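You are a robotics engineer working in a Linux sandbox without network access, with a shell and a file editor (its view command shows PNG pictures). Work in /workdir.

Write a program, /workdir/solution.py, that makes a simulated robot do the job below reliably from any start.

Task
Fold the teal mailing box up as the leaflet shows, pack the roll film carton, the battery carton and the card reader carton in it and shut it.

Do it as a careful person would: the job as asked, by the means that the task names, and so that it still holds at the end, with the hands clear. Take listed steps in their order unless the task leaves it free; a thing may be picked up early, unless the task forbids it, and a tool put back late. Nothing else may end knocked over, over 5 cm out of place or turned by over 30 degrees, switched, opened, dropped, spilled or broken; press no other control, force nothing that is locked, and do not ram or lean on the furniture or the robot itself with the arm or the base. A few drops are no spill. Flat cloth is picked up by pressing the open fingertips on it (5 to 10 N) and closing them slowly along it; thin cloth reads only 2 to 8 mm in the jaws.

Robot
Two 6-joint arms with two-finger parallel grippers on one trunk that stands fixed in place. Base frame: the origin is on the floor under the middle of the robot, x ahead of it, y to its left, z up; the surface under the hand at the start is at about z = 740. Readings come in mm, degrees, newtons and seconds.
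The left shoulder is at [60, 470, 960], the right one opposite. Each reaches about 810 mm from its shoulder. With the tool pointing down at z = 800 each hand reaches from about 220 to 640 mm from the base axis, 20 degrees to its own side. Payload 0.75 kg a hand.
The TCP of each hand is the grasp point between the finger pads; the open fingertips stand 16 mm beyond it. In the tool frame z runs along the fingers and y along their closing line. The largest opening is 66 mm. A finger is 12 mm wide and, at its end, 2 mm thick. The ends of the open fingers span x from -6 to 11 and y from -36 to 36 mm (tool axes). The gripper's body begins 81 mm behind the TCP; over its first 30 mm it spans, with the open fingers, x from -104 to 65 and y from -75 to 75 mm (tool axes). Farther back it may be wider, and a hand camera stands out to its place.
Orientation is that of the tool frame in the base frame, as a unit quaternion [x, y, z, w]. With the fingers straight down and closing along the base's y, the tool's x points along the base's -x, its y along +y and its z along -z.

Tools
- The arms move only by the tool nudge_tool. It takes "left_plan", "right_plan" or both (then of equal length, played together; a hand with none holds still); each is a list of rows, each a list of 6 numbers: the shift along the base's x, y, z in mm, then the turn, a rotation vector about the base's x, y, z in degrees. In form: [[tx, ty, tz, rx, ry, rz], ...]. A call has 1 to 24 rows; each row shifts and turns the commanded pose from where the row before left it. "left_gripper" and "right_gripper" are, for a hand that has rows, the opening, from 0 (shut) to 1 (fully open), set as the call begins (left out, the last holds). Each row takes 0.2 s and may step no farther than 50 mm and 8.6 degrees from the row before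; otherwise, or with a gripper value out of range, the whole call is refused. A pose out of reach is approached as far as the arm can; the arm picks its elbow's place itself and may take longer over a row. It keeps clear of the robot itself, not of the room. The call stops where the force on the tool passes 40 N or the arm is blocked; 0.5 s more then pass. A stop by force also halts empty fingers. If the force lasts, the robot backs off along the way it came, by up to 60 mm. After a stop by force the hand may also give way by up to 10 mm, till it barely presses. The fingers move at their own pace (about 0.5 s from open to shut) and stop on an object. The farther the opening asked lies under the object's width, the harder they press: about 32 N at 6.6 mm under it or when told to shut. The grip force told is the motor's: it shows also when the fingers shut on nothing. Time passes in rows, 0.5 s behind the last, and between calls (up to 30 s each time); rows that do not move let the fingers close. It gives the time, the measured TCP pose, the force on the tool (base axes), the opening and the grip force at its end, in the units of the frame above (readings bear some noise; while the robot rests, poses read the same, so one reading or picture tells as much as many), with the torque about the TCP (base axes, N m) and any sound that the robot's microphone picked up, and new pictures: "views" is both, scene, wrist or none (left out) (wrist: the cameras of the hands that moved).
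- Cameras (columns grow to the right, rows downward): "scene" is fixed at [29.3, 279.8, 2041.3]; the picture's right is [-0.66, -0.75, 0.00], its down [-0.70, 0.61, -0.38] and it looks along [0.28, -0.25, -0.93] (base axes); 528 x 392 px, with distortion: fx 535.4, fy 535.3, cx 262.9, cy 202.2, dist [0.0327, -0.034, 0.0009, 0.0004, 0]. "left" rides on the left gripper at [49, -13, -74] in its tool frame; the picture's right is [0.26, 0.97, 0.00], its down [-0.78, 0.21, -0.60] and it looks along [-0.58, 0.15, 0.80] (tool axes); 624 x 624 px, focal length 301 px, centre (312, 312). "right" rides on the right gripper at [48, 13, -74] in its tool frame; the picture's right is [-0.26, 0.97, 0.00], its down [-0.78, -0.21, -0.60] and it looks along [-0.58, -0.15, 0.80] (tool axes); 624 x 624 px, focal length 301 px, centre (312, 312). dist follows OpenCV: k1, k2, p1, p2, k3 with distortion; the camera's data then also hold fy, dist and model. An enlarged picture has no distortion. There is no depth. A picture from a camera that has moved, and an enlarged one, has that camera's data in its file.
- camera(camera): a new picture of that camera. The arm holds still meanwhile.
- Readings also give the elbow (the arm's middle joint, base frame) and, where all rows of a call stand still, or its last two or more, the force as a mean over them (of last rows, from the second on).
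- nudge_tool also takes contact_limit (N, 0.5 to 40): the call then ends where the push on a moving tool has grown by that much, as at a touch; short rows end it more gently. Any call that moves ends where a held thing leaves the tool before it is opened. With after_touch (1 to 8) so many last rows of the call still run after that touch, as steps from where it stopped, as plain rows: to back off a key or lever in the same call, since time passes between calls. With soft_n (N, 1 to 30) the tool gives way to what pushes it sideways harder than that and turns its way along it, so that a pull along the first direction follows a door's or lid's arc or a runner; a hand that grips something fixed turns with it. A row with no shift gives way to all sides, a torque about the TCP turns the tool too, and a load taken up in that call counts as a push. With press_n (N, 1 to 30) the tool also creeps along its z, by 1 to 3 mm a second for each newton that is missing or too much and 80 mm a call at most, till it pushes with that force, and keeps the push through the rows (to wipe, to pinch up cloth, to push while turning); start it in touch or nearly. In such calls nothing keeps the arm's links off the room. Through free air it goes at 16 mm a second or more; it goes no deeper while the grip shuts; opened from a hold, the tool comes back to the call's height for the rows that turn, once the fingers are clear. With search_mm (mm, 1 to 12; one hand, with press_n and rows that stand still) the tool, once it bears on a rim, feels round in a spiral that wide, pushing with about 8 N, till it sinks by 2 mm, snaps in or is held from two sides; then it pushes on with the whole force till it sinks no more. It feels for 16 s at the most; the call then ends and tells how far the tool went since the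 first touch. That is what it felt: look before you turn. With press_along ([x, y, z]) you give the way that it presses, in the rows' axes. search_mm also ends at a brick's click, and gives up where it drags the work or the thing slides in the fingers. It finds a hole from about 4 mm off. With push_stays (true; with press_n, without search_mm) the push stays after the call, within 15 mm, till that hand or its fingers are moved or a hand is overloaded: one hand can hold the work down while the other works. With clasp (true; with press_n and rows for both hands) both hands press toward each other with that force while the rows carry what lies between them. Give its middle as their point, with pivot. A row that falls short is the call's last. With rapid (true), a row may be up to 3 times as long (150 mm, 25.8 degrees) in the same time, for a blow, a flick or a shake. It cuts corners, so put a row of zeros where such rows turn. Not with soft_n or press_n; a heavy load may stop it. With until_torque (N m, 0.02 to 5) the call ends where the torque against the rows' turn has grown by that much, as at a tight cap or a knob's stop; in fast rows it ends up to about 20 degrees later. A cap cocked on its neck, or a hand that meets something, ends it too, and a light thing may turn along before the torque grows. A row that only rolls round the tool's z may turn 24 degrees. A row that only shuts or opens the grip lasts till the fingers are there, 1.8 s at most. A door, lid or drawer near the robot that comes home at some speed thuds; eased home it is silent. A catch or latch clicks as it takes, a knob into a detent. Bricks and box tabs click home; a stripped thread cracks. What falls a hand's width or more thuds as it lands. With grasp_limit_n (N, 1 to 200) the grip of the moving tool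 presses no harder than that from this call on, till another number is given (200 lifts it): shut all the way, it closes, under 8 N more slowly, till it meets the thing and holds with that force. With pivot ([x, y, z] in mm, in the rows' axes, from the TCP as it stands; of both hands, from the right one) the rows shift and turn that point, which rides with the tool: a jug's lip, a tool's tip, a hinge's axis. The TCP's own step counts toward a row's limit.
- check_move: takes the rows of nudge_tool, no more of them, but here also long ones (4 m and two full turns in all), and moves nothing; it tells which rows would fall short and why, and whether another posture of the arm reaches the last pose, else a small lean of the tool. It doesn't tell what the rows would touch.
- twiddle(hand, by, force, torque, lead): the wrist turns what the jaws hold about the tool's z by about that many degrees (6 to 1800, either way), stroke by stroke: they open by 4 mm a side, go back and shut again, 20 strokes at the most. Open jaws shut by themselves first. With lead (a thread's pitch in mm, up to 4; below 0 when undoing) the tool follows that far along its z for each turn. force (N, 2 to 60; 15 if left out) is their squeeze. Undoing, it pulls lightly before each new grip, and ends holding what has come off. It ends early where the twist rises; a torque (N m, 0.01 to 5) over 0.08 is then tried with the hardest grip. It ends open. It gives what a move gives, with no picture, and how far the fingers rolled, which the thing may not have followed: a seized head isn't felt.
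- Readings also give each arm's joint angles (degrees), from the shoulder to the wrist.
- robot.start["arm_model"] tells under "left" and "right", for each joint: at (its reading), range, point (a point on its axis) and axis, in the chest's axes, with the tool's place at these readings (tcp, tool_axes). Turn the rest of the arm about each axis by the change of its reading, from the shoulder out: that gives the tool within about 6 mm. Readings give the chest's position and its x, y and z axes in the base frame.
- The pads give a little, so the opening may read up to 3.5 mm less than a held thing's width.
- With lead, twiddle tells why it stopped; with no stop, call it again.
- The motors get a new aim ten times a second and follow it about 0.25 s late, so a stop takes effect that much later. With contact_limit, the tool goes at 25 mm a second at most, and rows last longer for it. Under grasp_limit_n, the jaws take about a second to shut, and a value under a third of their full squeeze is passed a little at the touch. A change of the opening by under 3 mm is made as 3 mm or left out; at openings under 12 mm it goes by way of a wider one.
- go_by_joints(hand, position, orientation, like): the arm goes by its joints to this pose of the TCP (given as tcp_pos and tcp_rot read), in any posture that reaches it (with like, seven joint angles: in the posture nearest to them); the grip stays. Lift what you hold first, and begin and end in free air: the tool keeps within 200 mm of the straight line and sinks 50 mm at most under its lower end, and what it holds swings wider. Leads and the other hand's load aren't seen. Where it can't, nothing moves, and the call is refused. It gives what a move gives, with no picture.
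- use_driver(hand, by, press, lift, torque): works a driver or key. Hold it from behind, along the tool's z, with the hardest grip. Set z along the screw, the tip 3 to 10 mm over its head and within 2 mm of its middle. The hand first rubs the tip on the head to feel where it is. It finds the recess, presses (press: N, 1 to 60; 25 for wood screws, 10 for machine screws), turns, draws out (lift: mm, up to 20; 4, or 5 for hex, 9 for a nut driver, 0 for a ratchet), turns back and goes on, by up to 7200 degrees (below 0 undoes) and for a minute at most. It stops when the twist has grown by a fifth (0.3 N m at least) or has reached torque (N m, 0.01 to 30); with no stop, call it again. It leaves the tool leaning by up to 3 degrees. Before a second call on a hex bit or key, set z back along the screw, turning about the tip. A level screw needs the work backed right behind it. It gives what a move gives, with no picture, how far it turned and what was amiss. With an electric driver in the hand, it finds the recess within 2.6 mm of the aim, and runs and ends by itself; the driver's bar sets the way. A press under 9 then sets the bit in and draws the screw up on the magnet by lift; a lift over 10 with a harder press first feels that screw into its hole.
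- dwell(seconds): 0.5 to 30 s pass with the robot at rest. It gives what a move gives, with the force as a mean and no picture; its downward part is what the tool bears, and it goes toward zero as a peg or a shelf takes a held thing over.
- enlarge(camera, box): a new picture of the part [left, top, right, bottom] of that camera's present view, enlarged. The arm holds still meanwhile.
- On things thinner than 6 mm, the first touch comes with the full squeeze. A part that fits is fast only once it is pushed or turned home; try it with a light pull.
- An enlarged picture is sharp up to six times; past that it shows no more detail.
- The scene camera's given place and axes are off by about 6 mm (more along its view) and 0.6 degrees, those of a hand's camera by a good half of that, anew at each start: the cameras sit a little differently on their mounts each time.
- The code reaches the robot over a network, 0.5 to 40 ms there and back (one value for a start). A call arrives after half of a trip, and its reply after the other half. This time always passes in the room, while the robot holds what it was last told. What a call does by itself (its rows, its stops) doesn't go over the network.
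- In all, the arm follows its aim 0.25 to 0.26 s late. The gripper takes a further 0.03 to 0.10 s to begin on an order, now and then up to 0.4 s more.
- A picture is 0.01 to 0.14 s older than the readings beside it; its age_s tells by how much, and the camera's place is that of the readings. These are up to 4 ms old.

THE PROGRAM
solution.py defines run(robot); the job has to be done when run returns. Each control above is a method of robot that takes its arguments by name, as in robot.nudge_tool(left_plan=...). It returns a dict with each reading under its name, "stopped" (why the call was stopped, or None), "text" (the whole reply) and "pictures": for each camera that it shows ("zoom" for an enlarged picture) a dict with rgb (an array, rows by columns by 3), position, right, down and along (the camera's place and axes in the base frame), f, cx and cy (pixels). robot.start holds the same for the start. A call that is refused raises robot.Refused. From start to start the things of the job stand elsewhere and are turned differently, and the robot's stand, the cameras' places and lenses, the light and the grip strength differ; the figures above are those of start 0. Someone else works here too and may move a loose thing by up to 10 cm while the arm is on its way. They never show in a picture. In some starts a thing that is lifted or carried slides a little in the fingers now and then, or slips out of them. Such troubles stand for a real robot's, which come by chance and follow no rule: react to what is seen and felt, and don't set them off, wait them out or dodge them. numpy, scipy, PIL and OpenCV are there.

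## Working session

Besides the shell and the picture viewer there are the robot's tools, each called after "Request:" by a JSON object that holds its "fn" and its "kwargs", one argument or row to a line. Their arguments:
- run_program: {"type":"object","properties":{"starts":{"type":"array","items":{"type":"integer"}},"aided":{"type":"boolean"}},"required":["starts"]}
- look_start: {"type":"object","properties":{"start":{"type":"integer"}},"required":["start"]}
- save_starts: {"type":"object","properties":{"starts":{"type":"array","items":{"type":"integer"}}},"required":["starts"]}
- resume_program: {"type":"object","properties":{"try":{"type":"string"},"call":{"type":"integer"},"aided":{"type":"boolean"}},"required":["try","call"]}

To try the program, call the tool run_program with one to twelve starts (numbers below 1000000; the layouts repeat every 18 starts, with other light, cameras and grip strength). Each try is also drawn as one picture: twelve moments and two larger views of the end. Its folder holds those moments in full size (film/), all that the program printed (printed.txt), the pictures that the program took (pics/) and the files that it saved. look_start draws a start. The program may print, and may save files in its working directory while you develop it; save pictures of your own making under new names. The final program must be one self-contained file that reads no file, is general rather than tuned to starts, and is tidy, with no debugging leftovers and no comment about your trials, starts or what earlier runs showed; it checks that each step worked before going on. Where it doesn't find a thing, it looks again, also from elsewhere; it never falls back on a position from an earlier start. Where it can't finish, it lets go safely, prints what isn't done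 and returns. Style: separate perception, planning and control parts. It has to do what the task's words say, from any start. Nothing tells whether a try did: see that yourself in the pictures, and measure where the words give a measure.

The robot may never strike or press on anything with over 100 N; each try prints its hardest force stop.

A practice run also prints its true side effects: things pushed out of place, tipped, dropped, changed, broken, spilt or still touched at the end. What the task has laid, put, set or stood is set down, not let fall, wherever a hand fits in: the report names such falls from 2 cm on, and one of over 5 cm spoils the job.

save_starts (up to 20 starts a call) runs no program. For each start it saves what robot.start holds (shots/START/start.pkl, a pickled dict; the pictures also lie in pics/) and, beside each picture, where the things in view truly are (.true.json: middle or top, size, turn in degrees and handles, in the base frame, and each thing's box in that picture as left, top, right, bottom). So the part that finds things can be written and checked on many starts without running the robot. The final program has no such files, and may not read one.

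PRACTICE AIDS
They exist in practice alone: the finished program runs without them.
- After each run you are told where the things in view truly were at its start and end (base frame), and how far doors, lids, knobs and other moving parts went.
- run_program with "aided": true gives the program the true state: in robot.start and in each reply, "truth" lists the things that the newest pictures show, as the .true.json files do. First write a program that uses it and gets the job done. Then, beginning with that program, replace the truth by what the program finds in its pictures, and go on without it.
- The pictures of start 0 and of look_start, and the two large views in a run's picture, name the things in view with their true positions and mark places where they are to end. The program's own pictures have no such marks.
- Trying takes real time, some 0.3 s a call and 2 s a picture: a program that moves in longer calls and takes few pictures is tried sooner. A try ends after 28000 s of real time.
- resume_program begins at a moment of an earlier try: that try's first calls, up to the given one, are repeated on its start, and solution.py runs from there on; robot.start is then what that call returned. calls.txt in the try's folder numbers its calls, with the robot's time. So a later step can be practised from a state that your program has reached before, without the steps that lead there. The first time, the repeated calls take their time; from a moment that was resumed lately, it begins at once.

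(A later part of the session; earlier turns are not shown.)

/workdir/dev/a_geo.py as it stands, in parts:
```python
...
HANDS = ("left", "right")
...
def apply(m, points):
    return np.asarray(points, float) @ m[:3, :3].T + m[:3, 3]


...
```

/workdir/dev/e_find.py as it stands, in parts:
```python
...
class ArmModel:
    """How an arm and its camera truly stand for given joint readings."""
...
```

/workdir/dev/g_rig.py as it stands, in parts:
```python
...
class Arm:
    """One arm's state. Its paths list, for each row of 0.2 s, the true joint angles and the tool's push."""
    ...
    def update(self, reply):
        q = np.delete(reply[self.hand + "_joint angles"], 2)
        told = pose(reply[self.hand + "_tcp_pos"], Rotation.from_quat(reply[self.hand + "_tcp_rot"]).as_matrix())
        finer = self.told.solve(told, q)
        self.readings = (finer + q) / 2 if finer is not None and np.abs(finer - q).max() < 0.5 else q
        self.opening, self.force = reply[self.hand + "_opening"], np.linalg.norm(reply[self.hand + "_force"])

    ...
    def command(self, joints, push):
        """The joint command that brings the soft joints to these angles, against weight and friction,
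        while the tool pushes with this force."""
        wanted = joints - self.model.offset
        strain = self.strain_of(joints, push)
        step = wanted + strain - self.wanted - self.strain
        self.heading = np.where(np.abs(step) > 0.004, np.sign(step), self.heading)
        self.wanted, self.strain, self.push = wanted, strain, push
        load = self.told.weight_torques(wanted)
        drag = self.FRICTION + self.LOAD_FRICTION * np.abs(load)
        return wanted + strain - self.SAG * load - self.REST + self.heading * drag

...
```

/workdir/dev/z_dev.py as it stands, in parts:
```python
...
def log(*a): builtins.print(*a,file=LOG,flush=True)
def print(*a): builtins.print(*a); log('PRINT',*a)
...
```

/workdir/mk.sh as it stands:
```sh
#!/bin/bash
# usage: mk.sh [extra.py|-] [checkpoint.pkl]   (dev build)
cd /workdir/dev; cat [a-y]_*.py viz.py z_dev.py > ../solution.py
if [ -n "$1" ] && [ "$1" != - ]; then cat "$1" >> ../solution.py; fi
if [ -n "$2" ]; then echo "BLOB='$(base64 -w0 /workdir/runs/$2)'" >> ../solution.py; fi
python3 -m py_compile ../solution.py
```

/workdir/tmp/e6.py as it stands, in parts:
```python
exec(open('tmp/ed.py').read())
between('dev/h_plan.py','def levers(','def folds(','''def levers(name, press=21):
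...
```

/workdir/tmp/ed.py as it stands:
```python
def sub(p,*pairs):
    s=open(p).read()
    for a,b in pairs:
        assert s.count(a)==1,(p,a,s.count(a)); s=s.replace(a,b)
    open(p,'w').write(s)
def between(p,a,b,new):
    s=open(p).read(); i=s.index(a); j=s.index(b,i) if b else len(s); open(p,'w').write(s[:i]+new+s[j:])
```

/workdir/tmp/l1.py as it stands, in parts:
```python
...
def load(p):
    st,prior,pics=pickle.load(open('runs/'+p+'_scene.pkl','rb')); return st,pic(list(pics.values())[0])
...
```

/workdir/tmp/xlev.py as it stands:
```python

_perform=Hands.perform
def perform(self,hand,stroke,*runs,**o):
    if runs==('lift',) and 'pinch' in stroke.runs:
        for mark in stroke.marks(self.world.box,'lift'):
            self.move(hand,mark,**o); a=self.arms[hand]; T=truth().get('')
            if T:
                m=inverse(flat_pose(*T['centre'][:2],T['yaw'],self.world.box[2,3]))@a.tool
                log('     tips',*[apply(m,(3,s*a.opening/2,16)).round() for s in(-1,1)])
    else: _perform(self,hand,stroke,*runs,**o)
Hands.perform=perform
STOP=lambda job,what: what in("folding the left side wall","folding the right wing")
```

```bash
cd /workdir && diff old/dev_ctx12b/h_plan.py dev/h_plan.py | head -80; diff old/dev_ctx12b/k_job.py dev/k_job.py | head -60
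```

```text
380,385c380,386
<     """Strokes that lift a panel's edge off the table. One fingertip presses on the card just inside the crease,
<     the jaws pinch between there and the edge, and the hand rocks over. The fingertip's lower corner leads.
<     All along the hand pushes toward the crease, so that the squeeze bears on the edge."""
<     frame, width = crease_frame({}, name), WIDTHS[name]
<     for (cost, along, axes, side, lean), highest in product(across_crease(name), (47, 42)):
<         def rocked(rock, span, back, height=0.0, down=0.0, inward=0.0, **more):
---
>     """Strokes that lift a panel's edge off the table. One fingertip slides over the table till it shoves the edge,
>     and the other then presses on the card just inside the crease. The jaws pinch and the hand rocks over, the
>     fingertip's lower corner leading. All along it pushes toward the crease, so that the squeeze bears on the edge."""
>     frame, inset, shove = crease_frame({}, name), 5 if name == "inner" else 8, 5
>     span = int(WIDTHS[name] + inset)
>     for (cost, along, axes, side, lean), highest in product(across_crease(name), (46, 41)):
>         def rocked(rock, span, back=0.0, height=0.0, down=0.0, inward=0.0, **more):
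387c388
<             pivot = apply(frame, (along, -back, CARD / 2 + height))
---
>             pivot = apply(frame, (along, -inset - shove - back, CARD / 2 + height))
390,398c391,399
<         span = int(width + 11)
<         yield Stroke(span, cost + (47 - highest) / 2,
<                      press=[rocked(-3, span, 3.5, 15, opening=span), rocked(-3, span, 3.5, speed=40, opening=span),
<                             rocked(-3, span, 3.5, 0, press, opening=span)],
<                      pinch=[rocked(-3, width + 3, 4, 0, press, 3, speed=10, opening=0)] * 3,
<                      lift=[rocked(highest * share, width + 2, 6 + 3 * share, 0, press, 7, speed=30)
<                            for share in (0.07, 0.2, 0.4, 0.6, 0.8, 1)]
<                      + [rocked(highest - 5, width + 1, 8, 0, 4, speed=30)],
<                      back=[rocked(highest - 10, span, 8, 5, opening=span)] * 2 + [rocked(15, span, 3, 14, opening=span)])
---
>         lifts = [rocked(highest * share, span - 4, 2 * share, 0, press, 7, speed=30)
>                  for share in (0, 0.1, 0.1, 0.25, 0.4, 0.6, 0.8, 1)]
>         yield Stroke(span, cost + (46 - highest) / 2,
>                      shove=[rocked(-5, span, -13, 15), rocked(-5, span, -13, 2, 2, speed=40), rocked(-5, span, 0, 2, 2, 4, speed=25)],
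>                      press=[rocked(-2.5, span, 0, 0, press, 4)],
>                      pinch=[rocked(-2.5, span - 2, 0, 0, press, 5, speed=10, opening=0)] * 2,
>                      start=lifts[:2], lift=lifts[2:] + [rocked(highest - 5, span - 5, 1, 0, 4, speed=30)],
>                      back=[rocked(highest - 10, span + 4, 0, 5, opening=span + 4)] * 2
>                      + [rocked(15, span + 4, -4, 14, opening=span + 4)])
710c711
<         def on_flap(lid, flap, least=3, radius=30, clear=0.0):
---
>         def on_flap(lid, flap, least=3, radius=30, clear=0.0, down=2):
713c714
<             push = np.interp(flap, (angles["flap"], 105), (0, 4.5)) * m[:3, 2] - 2 * EZ * (least < 4)
---
>             push = np.interp(flap, (angles["flap"], 105), (0, 4.5)) * m[:3, 2] - down * EZ * (least < 4)
728,730c729,731
<                          tuck=[on_flap(71, 104), on_flap(76, 101)],
<                          shut=[on_lid(77, 6, 6), on_lid(80, 0, 8), on_lid(86, 0, 10), on_lid(91, 3, 12), on_lid(91, 3, 18)],
<                          ease=[on_lid(91, 3, 0), on_lid(85, 0, 0), on_lid(75, 0, 0)])
---
>                          tuck=[on_flap(71, 104), on_flap(76, 101, down=3), on_flap(81, 97, radius=16, down=6)],
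>                          shut=[on_lid(83, 3, 7), on_lid(87, 0, 6), on_lid(90, 0, 4)],
>                          ease=[on_lid(88, 0, 0), on_lid(75, 0, 0)])
744,745c745
<                      press=[at(first - 10), at(first), at((first + 92) / 2, 6), at(92, 9), at(92, 20)],
<                      ease=[at(92), at(86), at(78)])
---
>                      press=[at(first - 10), at(first), at((first + 91) / 2, 4), at(91, 4)], ease=[at(89), at(78)])
16c16
<         self.tries, self.passed, self.lifted, self.shunned = Counter(), set(), set(), []
---
>         self.tries, self.levered, self.passed, self.lifted, self.shunned = Counter(), Counter(), set(), set(), []
70c70,72
<             self.bring(flat_pose(*np.add(station, self.DETOURS[self.tries[what]]), self.world.box[2, 3]), self.tries[what] > 0)
---
>             if not is_tucked(self.world.angles):
>                 station = np.add(station, self.DETOURS[self.tries[what]])
>                 self.bring(flat_pose(*station, self.world.box[2, 3]), self.tries[what] > 0)
155a158,159
>         hands.perform(hand, stroke, "shove", rest=1)
>         self.world.box = pose(hands.lag(hand) * (1, 1, 0)) @ self.world.box
157,158c161,163
<         hands.perform(hand, stroke, "pinch", grasp_limit_n=9)
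<         hands.perform(hand, stroke, "lift", grasp_limit_n=16)
---
>         hands.perform(hand, stroke, "pinch", "start", grasp_limit_n=9)
>         hands.perform(hand, stroke, "lift", grasp_limit_n=(13, 16, 11)[self.levered[name] % 3])
>         self.levered[name] += 1
212c217
<         if (self.arms[hand].tool - self.arms[hand].aimed_tool)[2, 3] < -2:
---
>         if hands.lag(hand)[2] < -2:
247c252
<         if (self.arms[hand].tool - self.arms[hand].aimed_tool)[2, 3] > 29:
---
>         if self.hands.lag(hand)[2] > 29:
374c379
<         if world.angles["back"] + world.angles["lid"] > 155:
---
>         if is_tucked(world.angles):
378,390c383,384
<             hands.perform(hand, stroke)
<         else:
<             hand, stroke, flap = hands.team(lambda arm: lid_pushes(world.angles), lambda arm: flap_pushes(world.angles))
<             helper = other(hand)
<             hands.reach(helper, flap)
<             self.eyes.confirm()
<             hands.perform(helper, flap, "press")
<             hands.reach(hand, stroke)
<             hands.perform(hand, stroke, "lift", "fold")
<             hands.perform(helper, flap, "take", rest=1)
<             hands.perform(hand, stroke, "prop", "brace")
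<             for run in ("fold", "tuck", "shut", "ease"):
<                 hands.perform(helper, flap, run, rest=1)
---
>             hands.perform(hand, stroke, "press", rest=1)
>             hands.sink(hand)
391a386,387
>         else:
>             self.tuck()
395a392,414
> 
>     def tuck(self):
>         """One hand tips the lid over. The other takes it from there, tucks the flap in and lays the lid level."""
>         world, hands = self.world, self.hands
>         helper, push, stroke = hands.team(lambda arm: lid_pushes(world.angles), lambda arm: flap_pushes(world.angles))
>         hand = other(helper)
>         hands.reach(hand, stroke)
```

```bash
cd /workdir && for r in 068_start19 065_start19 067_start28; do echo "#### $r"; sed -E 's/(front|top|inner|ear[FB][LR])=[0-9]+ ?//g' runs/$r/log.txt | grep -v worth | sed -E 's/ +/ /g' | cut -c1-170 | head -48; done
```

```text
#### 068_start19
== #288 t=0 real=0 lifting the right wing 1
 #291 shove L[95 208 4] e[-1 -2 1] F[9 -6 -3] o53.0 T 334 54 11 sideL=89 sideR=89 
 #292 press L[96 209 3] e[-0 -0 -0] F[8 -6 26] o52.6 T 334 54 11 sideL=89 sideR=89 
 #293 pinch+start L[95 209 3] e[-0 -1 -0] F[11 -6 9] o52.1 T 333 54 11 sideL=89 sideR=89 
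 #294 pinch+start L[91 209 6] e[-2 -1 0] F[11 -5 9] o51.9 T 330 53 11 sideL=89 wingR=8 sideR=89 
 #295 L[90 208 7] e[-3 -2 1] F[4 -1 5] o45.0 T 326 52 11 sideL=89 wingR=8 sideR=89 
 tips [ 83. 205. 5.] [127. 201. 8.]
 #296 L[83 208 6] e[-10 -2 -3] F[0 -4 3] o13.1 T 328 53 10 sideL=89 sideR=89 
 tips [ 85. 204. 5.] [ 98. 203. 7.]
 #297 L[83 210 5] e[-8 0 -7] F[7 -8 0] o0.0 T 329 54 9 sideL=89 sideR=89 
 tips [ 88. 207. 5.] [ 88. 207. 5.]
 #298 L[81 211 5] e[-8 2 -10] F[3 -3 7] o0.0 T 328 55 9 sideL=89 sideR=89 
 tips [ 86. 207. 5.] [ 86. 207. 5.]
 #299 L[77 214 5] e[-10 4 -13] F[2 -2 4] o0.0 T 327 56 10 sideL=89 sideR=89 
 tips [ 87. 207. 5.] [ 87. 207. 5.]
 #300 L[74 214 7] e[-10 4 -15] F[2 -3 3] o0.0 T 327 56 10 sideL=89 sideR=89 
 tips [ 83. 207. 7.] [ 83. 207. 7.]
 #301 L[84 210 18] e[-2 0 -2] F[-2 2 -6] o0.0 T 327 56 10 sideL=89 sideR=89 
 tips [ 93. 203. 18.] [ 93. 203. 18.]
 #302 back L[100 209 26] e[-1 -0 0] F[-6 7 2] o56.8 T 327 55 10 sideL=89 sideR=89 
PRINT While lifting the right wing: the edge has slipped out of the fingers
 #305 fit 0.88 as 0.02 box [327.7 52.4] 10.2 sideL=88 sideR=90 | T 327 55 10 
== #305 t=682 real=44 sliding the box 0 (array([335., 50.]), 10)
 #308 grip R[-0 -68 41] e[-0 -0 3] F[2 3 3] o35.9 T 327 55 10 sideL=89 sideR=89 
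 #309 grip R[-1 -69 38] e[-1 -1 -0] F[0 1 6] o8.7 T 327 55 10 sideL=89 sideR=89 
 #310 slide R[6 -73 40] e[-1 -2 1] F[-11 -10 1] o8.7 T 334 52 10 sideL=89 sideR=89 
 #311 ease R[7 -73 77] e[0 -1 2] F[1 0 -6] o35.7 T 334 52 10 sideL=89 sideR=89 
 #313 fit 0.88 as 0.01 box [335.3 48.9] 10.1 sideL=88 sideR=90 | T 334 52 10 
== #313 t=699 real=67 lifting the right wing 2
 #316 shove L[94 209 4] e[-2 -1 1] F[8 -8 -5] o52.8 T 332 50 12 sideL=89 sideR=89 
 #317 press L[96 209 3] e[0 -0 -0] F[7 -4 26] o52.6 T 332 50 12 sideL=89 sideR=89 
 #318 pinch+start L[93 209 3] e[-2 -1 -0] F[11 -7 8] o51.9 T 329 49 11 sideL=89 sideR=89 
 #319 pinch+start L[91 209 6] e[-3 -1 0] F[10 -7 9] o51.5 T 328 49 12 sideL=89 wingR=8 sideR=89 
 #320 L[86 208 6] e[-8 -2 -0] F[1 -3 4] o22.4 T 328 48 11 sideL=89 sideR=89 
 tips [ 83. 206. 5.] [105. 204. 7.]
 #321 L[83 209 4] e[-10 -1 -5] F[3 -6 4] o0.0 T 329 49 10 sideL=89 sideR=89 
 tips [ 86. 207. 4.] [ 86. 207. 4.]
 #322 L[83 209 4] e[-9 -1 -8] F[5 -9 0] o0.0 T 330 50 10 sideL=89 sideR=89 
 tips [ 85. 206. 4.] [ 85. 206. 4.]
 #323 L[80 213 5] e[-10 3 -11] F[1 -2 8] o0.0 T 329 52 10 sideL=89 sideR=89 
 tips [ 83. 208. 5.] [ 83. 208. 5.]
 #324 L[77 214 5] e[-10 4 -14] F[3 -3 4] o0.0 T 328 52 11 sideL=89 sideR=89 
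 tips [ 84. 207. 5.] [ 84. 207. 5.]
 #325 L[74 214 7] e[-10 4 -14] F[1 -2 4] o0.0 T 328 52 11 sideL=89 sideR=89 
 tips [ 81. 207. 7.] [ 81. 207. 7.]
 #326 L[84 212 19] e[-2 2 -1] F[-2 3 -6] o0.0 T 328 52 11 sideL=89 sideR=89 
 tips [ 91. 205. 19.] [ 91. 205. 19.]
 #327 back L[99 210 25] e[-2 1 -0] F[-5 7 2] o56.8 T 328 52 11 sideL=89 sideR=89 
#### 065_start19
== #288 t=0 real=0 lifting the right wing 1
 #291 press L[101 196 3] e[-1 -2 1] F[1 -3 25] o56.6 T 336 56 10 sideL=89 sideR=89 
 #292 pinch+start L[100 196 3] e[1 -1 0] F[11 -9 7] o54.0 T 335 57 10 sideL=89 sideR=89 
 #293 pinch+start L[93 197 6] e[-4 -1 0] F[11 -7 8] o53.2 T 330 56 10 sideL=89 wingR=9 sideR=89 
 #294 L[91 196 6] e[-6 -1 0] F[8 -4 7] o45.2 T 324 54 10 sideL=89 wingR=8 sideR=89 
 tips [ 82. 194. 5.] [127. 190. 8.]
 #295 L[91 196 9] e[-4 -1 -1] F[8 -6 10] o41.2 T 323 54 10 sideL=89 wingR=14 sideR=89 
 tips [ 86. 194. 5.] [127. 191. 12.]
 #296 L[90 196 11] e[-4 -2 -1] F[10 -7 7] o41.2 T 323 54 10 sideL=89 wingR=20 sideR=89 
 tips [ 86. 194. 5.] [125. 190. 17.]
 #297 L[89 196 15] e[-4 -2 -1] F[7 -5 10] o41.0 T 323 54 10 sideL=89 wingR=28 sideR=89 
 tips [ 86. 193. 6.] [122. 190. 24.]
 #298 L[87 196 18] e[-3 -2 -1] F[4 -2 21] o41.0 T 323 54 10 sideL=89 wingR=38 sideR=89 
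 tips [ 85. 194. 6.] [119. 190. 30.]
 #299 L[84 196 21] e[-3 -2 -1] F[6 -4 19] o41.0 T 323 54 10 sideL=89 wingR=46 sideR=89 
 tips [ 84. 193. 6.] [114. 190. 35.]
 #300 L[87 197 20] e[-2 -1 -0] F[-1 2 -4] o9.7 T 323 54 10 sideL=89 wingR=18 sideR=89 
 tips [ 99. 193. 17.] [106. 192. 23.]
 #301 back L[104 197 26] e[-2 -0 0] F[-6 8 1] o56.8 T 323 54 11 sideL=89 wingR=17 sideR=89 
 #304 fit 0.89 as 0.02 box [324.1 50.6] 10.5 sideL=88 sideR=90 wingR=14 | T 323 54 11 wingR=17
== #304 t=683 real=33 folding the right wing 1
end real s 33 t 682.7 {'lifting the right wing': 1, 'folding the right wing': 1}
#### 067_start28
== #70 t=0 real=1 lifting the left side wall 1
 #73 shove L[-104 -21 5] e[0 2 1] F[-6 12 8] o61.5 T 386 160 10 sideR=69
 #74 press L[-104 -22 4] e[0 0 1] F[-4 4 20] o60.9 T 386 160 10 sideR=69
 #75 pinch+start L[-104 -22 3] e[-1 0 0] F[-7 -0 22] o60.3 T 386 160 10 sideR=69
 #76 pinch+start L[-103 -23 7] e[-1 0 1] F[-12 10 23] o59.7 T 386 160 10 sideL=8 sideR=69
 #77 L[-103 -23 7] e[-1 -0 1] F[-12 11 22] o59.4 T 386 160 10 sideL=8 sideR=69
 tips [-135. -24. 9.] [-76. -20. 5.]
 #78 L[-102 -23 10] e[-1 -0 1] F[-12 10 23] o59.2 T 387 160 10 sideL=16 sideR=69
 tips [-135. -24. 16.] [-77. -19. 5.]
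 #79 L[-101 -23 14] e[-1 -1 1] F[-10 4 22] o58.0 T 387 160 10 sideL=24 sideR=69
 tips [-132. -24. 23.] [-77. -20. 5.]
 #80 L[-99 -24 18] e[-2 -1 1] F[-12 5 20] o52.5 T 389 161 10 sideL=32 sideR=69
 tips [-128. -25. 30.] [-82. -21. 6.]
 #81 L[-94 -24 21] e[0 -1 -0] F[-12 6 20] o49.3 T 393 163 11 sideL=39 sideR=69
 tips [-124. -24. 35.] [-84. -21. 6.]
 #82 L[-91 -23 23] e[-0 -1 -1] F[-12 6 22] o49.3 T 393 163 11 sideL=48 sideR=69
 tips [-118. -24. 41.] [-84. -21. 6.]
 #83 L[-93 -22 20] e[0 1 -2] F[8 -10 -5] o29.9 T 394 163 11 sideL=19 sideR=69
 tips [-115. -22. 30.] [-93. -20. 11.]
 #84 back L[-109 -24 27] e[0 -1 0] F[6 -10 -5] o65.0 T 401 163 11 sideL=15 sideR=69
 #87 fit 0.94 as 0.03 box [404.8 163. ] 10.8 sideL=15 sideR=69 | T 401 163 11 
== #87 t=194 real=37 sliding the box 0 (array([395., 155.]), 7)
 #92 drag L[12 125 4] e[-1 1 1] F[-4 4 19] o0.0 R[-21 -92 4] e[-0 1 1] F[2 1 11] o0.0 T 401 163 11 sideL=15
 #93 drag L[10 116 4] e[-0 -1 1] F[-4 9 14] o0.0 R[-39 -98 4] e[-1 0 1] F[12 10 2] o0.0 T 393 155 7 sideL=15
 #96 fit 0.92 as 0.02 box [396. 154.3] 7.1 sideL=15 sideR=69 | T 393 155 7 
== #96 t=217 real=65 folding the left side wall 1
end real s 65 t 216.8 {'lifting the left side wall': 1, 'folding the left side wall': 1}
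```

```bash
cd /workdir && cat dev/off.py && cat > tmp/tips.py <<'E'
import sys
exec(open('dev/off.py').read())
for run in sys.argv[1:]:
    C=pickle.load(open(f'runs/{run}/log.pkl','rb')); print(run)
    n=0
    for i,(name,kw,r,st) in enumerate(C):
        if name!='nudge_tool': continue
        for h in HANDS:
            if h+'_plan' in kw:
                a=Arm(h); a.model=ArmModel(h,st[h][3]); a.update(r)
                T=a.tool
                zs=[min(apply(T,(x,s*(a.opening/2+y),16))[2] for x in(-2,8.5) for y in (0,1.5))-740 for s in(-1,1)]
                if min(zs)<12 and n<16:
                    t={t['name']:t for t in r.get('truth',[])}
                    n+=1; print(' ',i,h[0],'z %.1f %.1f'%tuple(zs),'o',a.opening,'gf',r[h+'_gripper_force'],'lim',kw.get('grasp_limit_n'),'rows',len(kw[h+'_plan']),'F',np.round(r[h+'_force']),[round(v['now'],1) for k,v in t.items() if k.endswith(('right lid wing','left side'))],'t',r['t'])
E
python3 tmp/tips.py 068_start19 065_start19 067_start28 061_start19
```

```text
import glob,time,pickle,sys
exec(''.join(open(f).read() for f in sorted(glob.glob('/workdir/dev/[a-y]_*.py'))+['/workdir/dev/viz.py']))
def rundir(run): return '/workdir/runs/'+run if __import__('os').path.isdir('/workdir/runs/'+run) else sorted(glob.glob('/workdir/runs/'+('' if run=='last' else run)+'*'))[-1]
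def loadlog(run): return pickle.load(open(rundir(run)+'/log.pkl','rb'))
def pic(p):
    p=dict(p); p['rgb']=cv2.imdecode(p['rgb'],1); return Picture(p)
def meas(r,h): return pose(r[h+'_tcp_pos'],Rotation.from_quat(r[h+'_tcp_rot']).as_matrix())
def joints(r,h):
    a=Arm(h); a.update(r); return a.readings
068_start19
  2 l z 5.7 0.7 o 53.0 gf 0.5 lim None rows 7 F [10. -4. -3.] [0.2, 89.2] t 664.4
  3 l z 2.9 0.5 o 52.6 gf 0.1 lim None rows 2 F [ 8. -4. 26.] [0.2, 89.2] t 665.3
  4 l z 2.9 0.6 o 52.1 gf 7.5 lim 9 rows 2 F [12. -4.  9.] [0.4, 89.2] t 666.2
  5 l z 3.0 6.8 o 51.9 gf 7.3 lim 9 rows 3 F [12. -4.  9.] [8.1, 89.2] t 667.4
  6 l z 3.7 7.1 o 45.0 gf 4.3 lim 13 rows 1 F [4. 0. 5.] [7.8, 89.2] t 668.1
  7 l z 3.4 6.0 o 13.1 gf 0.5 lim 13 rows 3 F [ 1. -4.  3.] [0.5, 89.2] t 669.7
  8 l z 3.1 3.6 o 0.0 gf 16.9 lim 13 rows 3 F [ 8. -7.  0.] [0.1, 89.2] t 670.8
  9 l z 3.2 3.9 o 0.0 gf 17.2 lim 13 rows 3 F [ 4. -3.  7.] [0.1, 89.2] t 672.1
  10 l z 3.3 4.2 o 0.0 gf 17.5 lim 13 rows 3 F [ 2. -2.  4.] [0.1, 89.2] t 673.3
  11 l z 4.8 5.8 o 0.0 gf 17.0 lim 13 rows 3 F [ 2. -2.  3.] [0.1, 89.2] t 674.4
  27 l z 5.6 0.6 o 52.8 gf 0.1 lim None rows 7 F [ 9. -6. -5.] [0.0, 89.1] t 706.1
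  28 l z 2.9 0.4 o 52.6 gf 0.1 lim None rows 2 F [ 8. -3. 26.] [0.1, 89.1] t 707.1
  29 l z 2.9 0.6 o 51.9 gf 6.3 lim 9 rows 2 F [12. -5.  8.] [0.3, 89.1] t 708.0
  30 l z 3.1 7.2 o 51.5 gf 6.2 lim 9 rows 3 F [11. -5.  9.] [8.4, 89.1] t 709.1
  31 l z 3.8 5.5 o 22.4 gf 0.1 lim 16 rows 1 F [ 1. -3.  4.] [0.6, 89.1] t 710.3
  32 l z 2.9 3.2 o 0.0 gf 25.7 lim 16 rows 3 F [ 4. -5.  4.] [0.2, 89.1] t 711.5
065_start19
  2 l z 3.4 0.5 o 56.6 gf 0.1 lim None rows 7 F [ 2. -3. 25.] [0.4, 89.2] t 664.4
  3 l z 3.2 0.6 o 54.0 gf 5.9 lim 9 rows 4 F [12. -7.  7.] [0.6, 89.2] t 665.8
  4 l z 2.9 6.8 o 53.2 gf 7.9 lim 9 rows 3 F [12. -5.  8.] [8.7, 89.2] t 667.4
  5 l z 3.3 6.5 o 45.2 gf 4.5 lim 14 rows 1 F [ 8. -3.  7.] [7.7, 89.2] t 668.3
  6 l z 3.3 11.1 o 41.2 gf 13.1 lim 14 rows 3 F [ 9. -5. 10.] [13.7, 89.2] t 669.4
  7 l z 3.6 16.1 o 41.2 gf 12.3 lim 14 rows 3 F [11. -5.  7.] [20.0, 89.2] t 670.5
  8 l z 4.0 22.7 o 41.0 gf 12.4 lim 14 rows 3 F [ 7. -4. 10.] [28.4, 89.2] t 671.7
  9 l z 3.8 28.4 o 41.0 gf 12.9 lim 14 rows 3 F [ 4. -1. 21.] [37.6, 89.2] t 672.8
  10 l z 4.2 33.9 o 41.0 gf 11.8 lim 14 rows 3 F [ 7. -3. 19.] [46.5, 89.2] t 673.9
067_start28
  0 l z 11.8 17.4 o 60.9 gf 0.1 lim None rows 19 F [0. 1. 3.] [0.1] t 172.6
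  2 l z -0.2 5.4 o 61.5 gf 1.3 lim None rows 7 F [-8. 10.  8.] [-0.0] t 174.6
  3 l z -0.0 2.9 o 60.9 gf 0.0 lim None rows 2 F [-5.  3. 20.] [0.0] t 175.6
  4 l z -0.3 2.4 o 60.3 gf 7.2 lim 9 rows 2 F [-7. -1. 22.] [0.1] t 176.5
  5 l z 6.9 2.6 o 59.7 gf 5.4 lim 9 rows 3 F [-13.   8.  23.] [7.6] t 177.7
  6 l z 7.0 2.6 o 59.4 gf 12.8 lim 13 rows 1 F [-13.   9.  22.] [7.8] t 178.9
  7 l z 13.8 2.3 o 59.2 gf 11.4 lim 13 rows 3 F [-13.   8.  23.] [15.6] t 180.0
  8 l z 20.9 2.7 o 58.0 gf 10.8 lim 13 rows 3 F [-10.   2.  22.] [23.5] t 181.7
  9 l z 27.8 3.0 o 52.5 gf 8.8 lim 13 rows 3 F [-12.   3.  20.] [32.1] t 183.3
  10 l z 33.1 3.3 o 49.3 gf 13.3 lim 13 rows 3 F [-13.   4.  20.] [38.6] t 184.5
  11 l z 38.8 2.9 o 49.3 gf 13.0 lim 13 rows 3 F [-13.   4.  22.] [47.7] t 185.6
  12 l z 28.1 7.7 o 29.9 gf 0.1 lim 13 rows 2 F [10. -9. -5.] [19.1] t 187.2
  21 l z 3.0 3.0 o 0.0 gf 25.9 lim None rows 5 F [-5.  3. 19.] [0.3, 14.8] t 209.0
  21 r z 1.8 2.5 o 0.0 gf 25.8 lim None rows 5 F [ 2.  2. 11.] [0.3, 14.8] t 209.0
  22 l z 3.4 3.4 o 0.0 gf 25.7 lim None rows 4 F [-6.  8. 14.] [0.3, 15.0] t 210.3
  22 r z 2.0 2.7 o 0.0 gf 25.5 lim None rows 4 F [10. 12.  2.] [0.3, 15.0] t 210.3
061_start19
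  1 l z 3.6 0.6 o 54.9 gf 0.1 lim None rows 5 F [-3.  4. 25.] [0.4, 89.2] t 663.9
  2 l z 3.1 0.7 o 50.2 gf 5.7 lim 9 rows 4 F [12. -4.  8.] [0.5, 89.2] t 665.2
  3 l z 3.0 5.7 o 49.8 gf 8.6 lim 9 rows 2 F [12. -5.  8.] [6.9, 89.2] t 666.7
  4 l z 3.1 10.9 o 46.9 gf 6.7 lim 11 rows 2 F [ 8. -2.  8.] [13.7, 89.2] t 668.2
  5 l z 3.2 17.3 o 42.8 gf 8.7 lim 11 rows 3 F [10. -3.  7.] [22.4, 89.2] t 669.4
  6 l z 3.2 23.5 o 42.4 gf 9.1 lim 11 rows 3 F [ 6. -2. 20.] [31.0, 89.2] t 670.5
  7 l z 3.6 30.0 o 42.0 gf 8.9 lim 11 rows 3 F [ 6. -0. 21.] [40.9, 89.2] t 672.2
  8 l z 3.5 34.8 o 41.6 gf 8.7 lim 11 rows 3 F [ 8. -3. 19.] [50.0, 89.2] t 673.8
  9 l z 10.9 28.5 o 24.9 gf 0.1 lim 11 rows 2 F [-1.  1.  1.] [22.0, 89.2] t 675.5
```

```bash
cd /workdir && python3 - <<'E'
exec(open('tmp/ed.py').read())
sub('dev/g_rig.py',('''        while the tool pushes with this force."""''','''        while the tool pushes with this force. In a hard press the shoulder's friction is always taken to be
        against it, or the press would fade whenever that joint turns back."""'''),
('''self.heading)
        self.wanted, self.strain, self.push = wanted''','''self.heading)
        if push[2] < -20:
            self.heading[1] = np.sign(strain[1])
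        self.wanted, self.strain, self.push = wanted'''))
sub('dev/h_plan.py',('''for share in (0, 0.1, 0.1, 0.25, 0.4, 0.6, 0.8, 1)]''','''for share in (0, 0.1, 0.25, 0.4, 0.6, 0.8, 1)]'''),
('''start=lifts[:2], lift=lifts[2:] + [''','''lift=lifts + ['''))
sub('dev/k_job.py',('''"pinch", "start", grasp_limit_n=9''','''"pinch", grasp_limit_n=9'''))
E
./mk.sh /workdir/tmp/xlev.py 057_start19/ck/288.pkl
```

```text
(no output)
```

Request:
{"fn": "resume_program", "kwargs": {
  "try": "057_start19",
  "call": 288,
  "aided": true
}}

```text
start 19: the program ran to its end; ended at 684 s after 17 calls; force stops 0; side effects: none; picture: runs/069_start19/film.png
truly, at the start (base frame, mm): teal mailing box middle [360.0, 111.0, 741.0], turned -12.0 degrees; roll film carton middle [604.0, -172.0, 762.0], turned 100.0 degrees; teal mailing box inside top [361.0, 112.0, 743.0], turned -12.0 degrees; battery carton middle [519.0, -177.0, 759.0], turned 91.0 degrees; card reader carton middle [435.0, -190.0, 758.0], turned 99.0 degrees; teal mailing box left side middle [250.0, 135.0, 741.0], turned to -0.0 degrees (shut 90.0, open 0.0); teal mailing box front wall middle [340.0, 15.0, 741.0], turned to -0.0 degrees (shut 90.0, open 0.0); teal mailing box back wall middle [381.0, 207.0, 741.0], turned to -0.0 degrees (shut 90.0, open 0.0); teal mailing box left front ear middle [229.0, 39.0, 741.0], turned to -0.0 degrees (shut 90.0, open 0.0); teal mailing box left back ear middle [271.0, 230.0, 741.0], turned to 0.0 degrees (shut 90.0, open 0.0); teal mailing box wall top middle [333.0, -14.0, 741.0], turned to -0.0 degrees (shut 90.0, open 0.0); teal mailing box right side middle [471.0, 87.0, 741.0], turned to -0.0 degrees (shut 90.0, open 0.0);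 teal mailing box inner wall middle [327.0, -43.0, 741.0], turned to 0.0 degrees (shut 90.0, open 0.0); teal mailing box right front ear middle [450.0, -8.0, 741.0], turned to -0.0 degrees (shut 90.0, open 0.0); teal mailing box right back ear middle [492.0, 182.0, 741.0], turned to 0.0 degrees (shut 90.0, open 0.0); teal mailing box lid middle [401.0, 298.0, 741.0], turned to 0.0 degrees (shut 90.0, open 0.0)
truly, at the end (base frame, mm): teal mailing box middle [323.0, 52.0, 742.0], turned 12.0 degrees; roll film carton middle [604.0, -172.0, 762.0], turned 100.0 degrees; teal mailing box inside top [323.0, 54.0, 743.0], turned 12.0 degrees; battery carton middle [519.0, -177.0, 759.0], turned 91.0 degrees; card reader carton middle [435.0, -190.0, 758.0], turned 99.0 degrees; blue plug middle [499.0, 610.0, 746.0], turned -90.0 degrees; red plug middle [499.0, 650.0, 746.0], turned -90.0 degrees; teal mailing box lid flap middle [267.0, 326.0, 742.0], turned to 0.2 degrees (shut 90.0, open 0.0); yellow plug middle [489.0, -401.0, 747.0], turned -90.0 degrees; green plug middle [497.0, -364.0, 746.0], turned -90.0 degrees; white plug middle [500.0, -330.0, 745.0], turned -90.0 degrees; teal mailing box right lid wing middle [383.0, 263.0, 748.0], turned to 20.3 degrees (shut 90.0, open 0.0); teal mailing box lid middle [285.0, 240.0, 741.0], turned to 0.0 degrees (shut 90.0, open 0.0); teal mailing box left lid wing middle [184.0, 222.0, 742.0], turned to 0.8 degrees (shut 90.0, open 0.0); blue lead middle [670.0, 610.0, 743.0]
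truly, parts that move: teal mailing box left side turns from 90 (shut) to 0 (open) degrees: -0 at the start, -0 to 89.2 on the way, 89.1 at the end; teal mailing box front wall turns from 90 (shut) to 0 (open) degrees: -0 at the start, -0 to -0 on the way, -0 at the end; teal mailing box back wall turns from 90 (shut) to 0 (open) degrees: -0 at the start, -0.1 to -0 on the way, -0 at the end; teal mailing box left front ear turns from 90 (shut) to 0 (open) degrees: -0 at the start, -0 to -0 on the way, -0 at the end; teal mailing box left back ear turns from 90 (shut) to 0 (open) degrees: 0 at the start, 0 to 73.7 on the way, 73.7 at the end; teal mailing box wall top turns from 90 (shut) to 0 (open) degrees: -0 at the start, -0 to 86.3 on the way, 86.3 at the end; teal mailing box right side turns from 90 (shut) to 0 (open) degrees: -0 at the start, -0 to 89.2 on the way, 89.1 at the end; teal mailing box inner wall turns from 90 (shut) to 0 (open) degrees: 0 at the start, 0 to 92.9 on the way, 92.9 at the end
```

```bash
cd /workdir && python3 tmp/tips.py $(ls runs | tail -1); grep PRINT runs/$(ls runs | tail -1)/log.txt
```

```text
069_start19
  2 l z 5.5 0.7 o 53.0 gf 0.5 lim None rows 7 F [10. -5. -4.] [0.3, 89.2] t 664.4
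  3 l z 3.1 0.6 o 52.4 gf 0.1 lim None rows 2 F [ 8. -4. 26.] [0.3, 89.2] t 665.3
  4 l z 2.8 0.5 o 51.9 gf 7.5 lim 9 rows 2 F [10. -1. 26.] [0.4, 89.2] t 666.2
  5 l z 2.8 2.5 o 51.7 gf 12.3 lim 13 rows 1 F [14. -3. 25.] [2.9, 89.2] t 666.9
  6 l z 2.8 6.9 o 51.5 gf 11.8 lim 13 rows 2 F [15. -3. 25.] [8.8, 89.2] t 667.8
  7 l z 2.7 12.9 o 51.1 gf 10.7 lim 13 rows 3 F [14. -5. 24.] [16.7, 89.2] t 669.0
  8 l z 2.8 19.2 o 50.5 gf 11.3 lim 13 rows 3 F [12. -5. 25.] [25.3, 89.2] t 670.6
  9 l z 3.5 23.8 o 42.4 gf 9.5 lim 13 rows 3 F [ 9. -4. 16.] [31.6, 89.2] t 672.3
  10 l z 3.4 28.9 o 41.8 gf 11.1 lim 13 rows 3 F [10. -3. 18.] [39.9, 89.2] t 673.4
  11 l z 4.0 34.2 o 41.0 gf 11.8 lim 13 rows 3 F [ 8.  0. 20.] [49.2, 89.2] t 675.1
  12 l z 10.9 27.2 o 23.6 gf 0.1 lim 13 rows 2 F [-2.  1. -4.] [21.8, 89.1] t 676.6
```

```bash
cd /workdir && cp -r dev old/dev_ctx14a && ./mk.sh -
```

```text
(no output)
```

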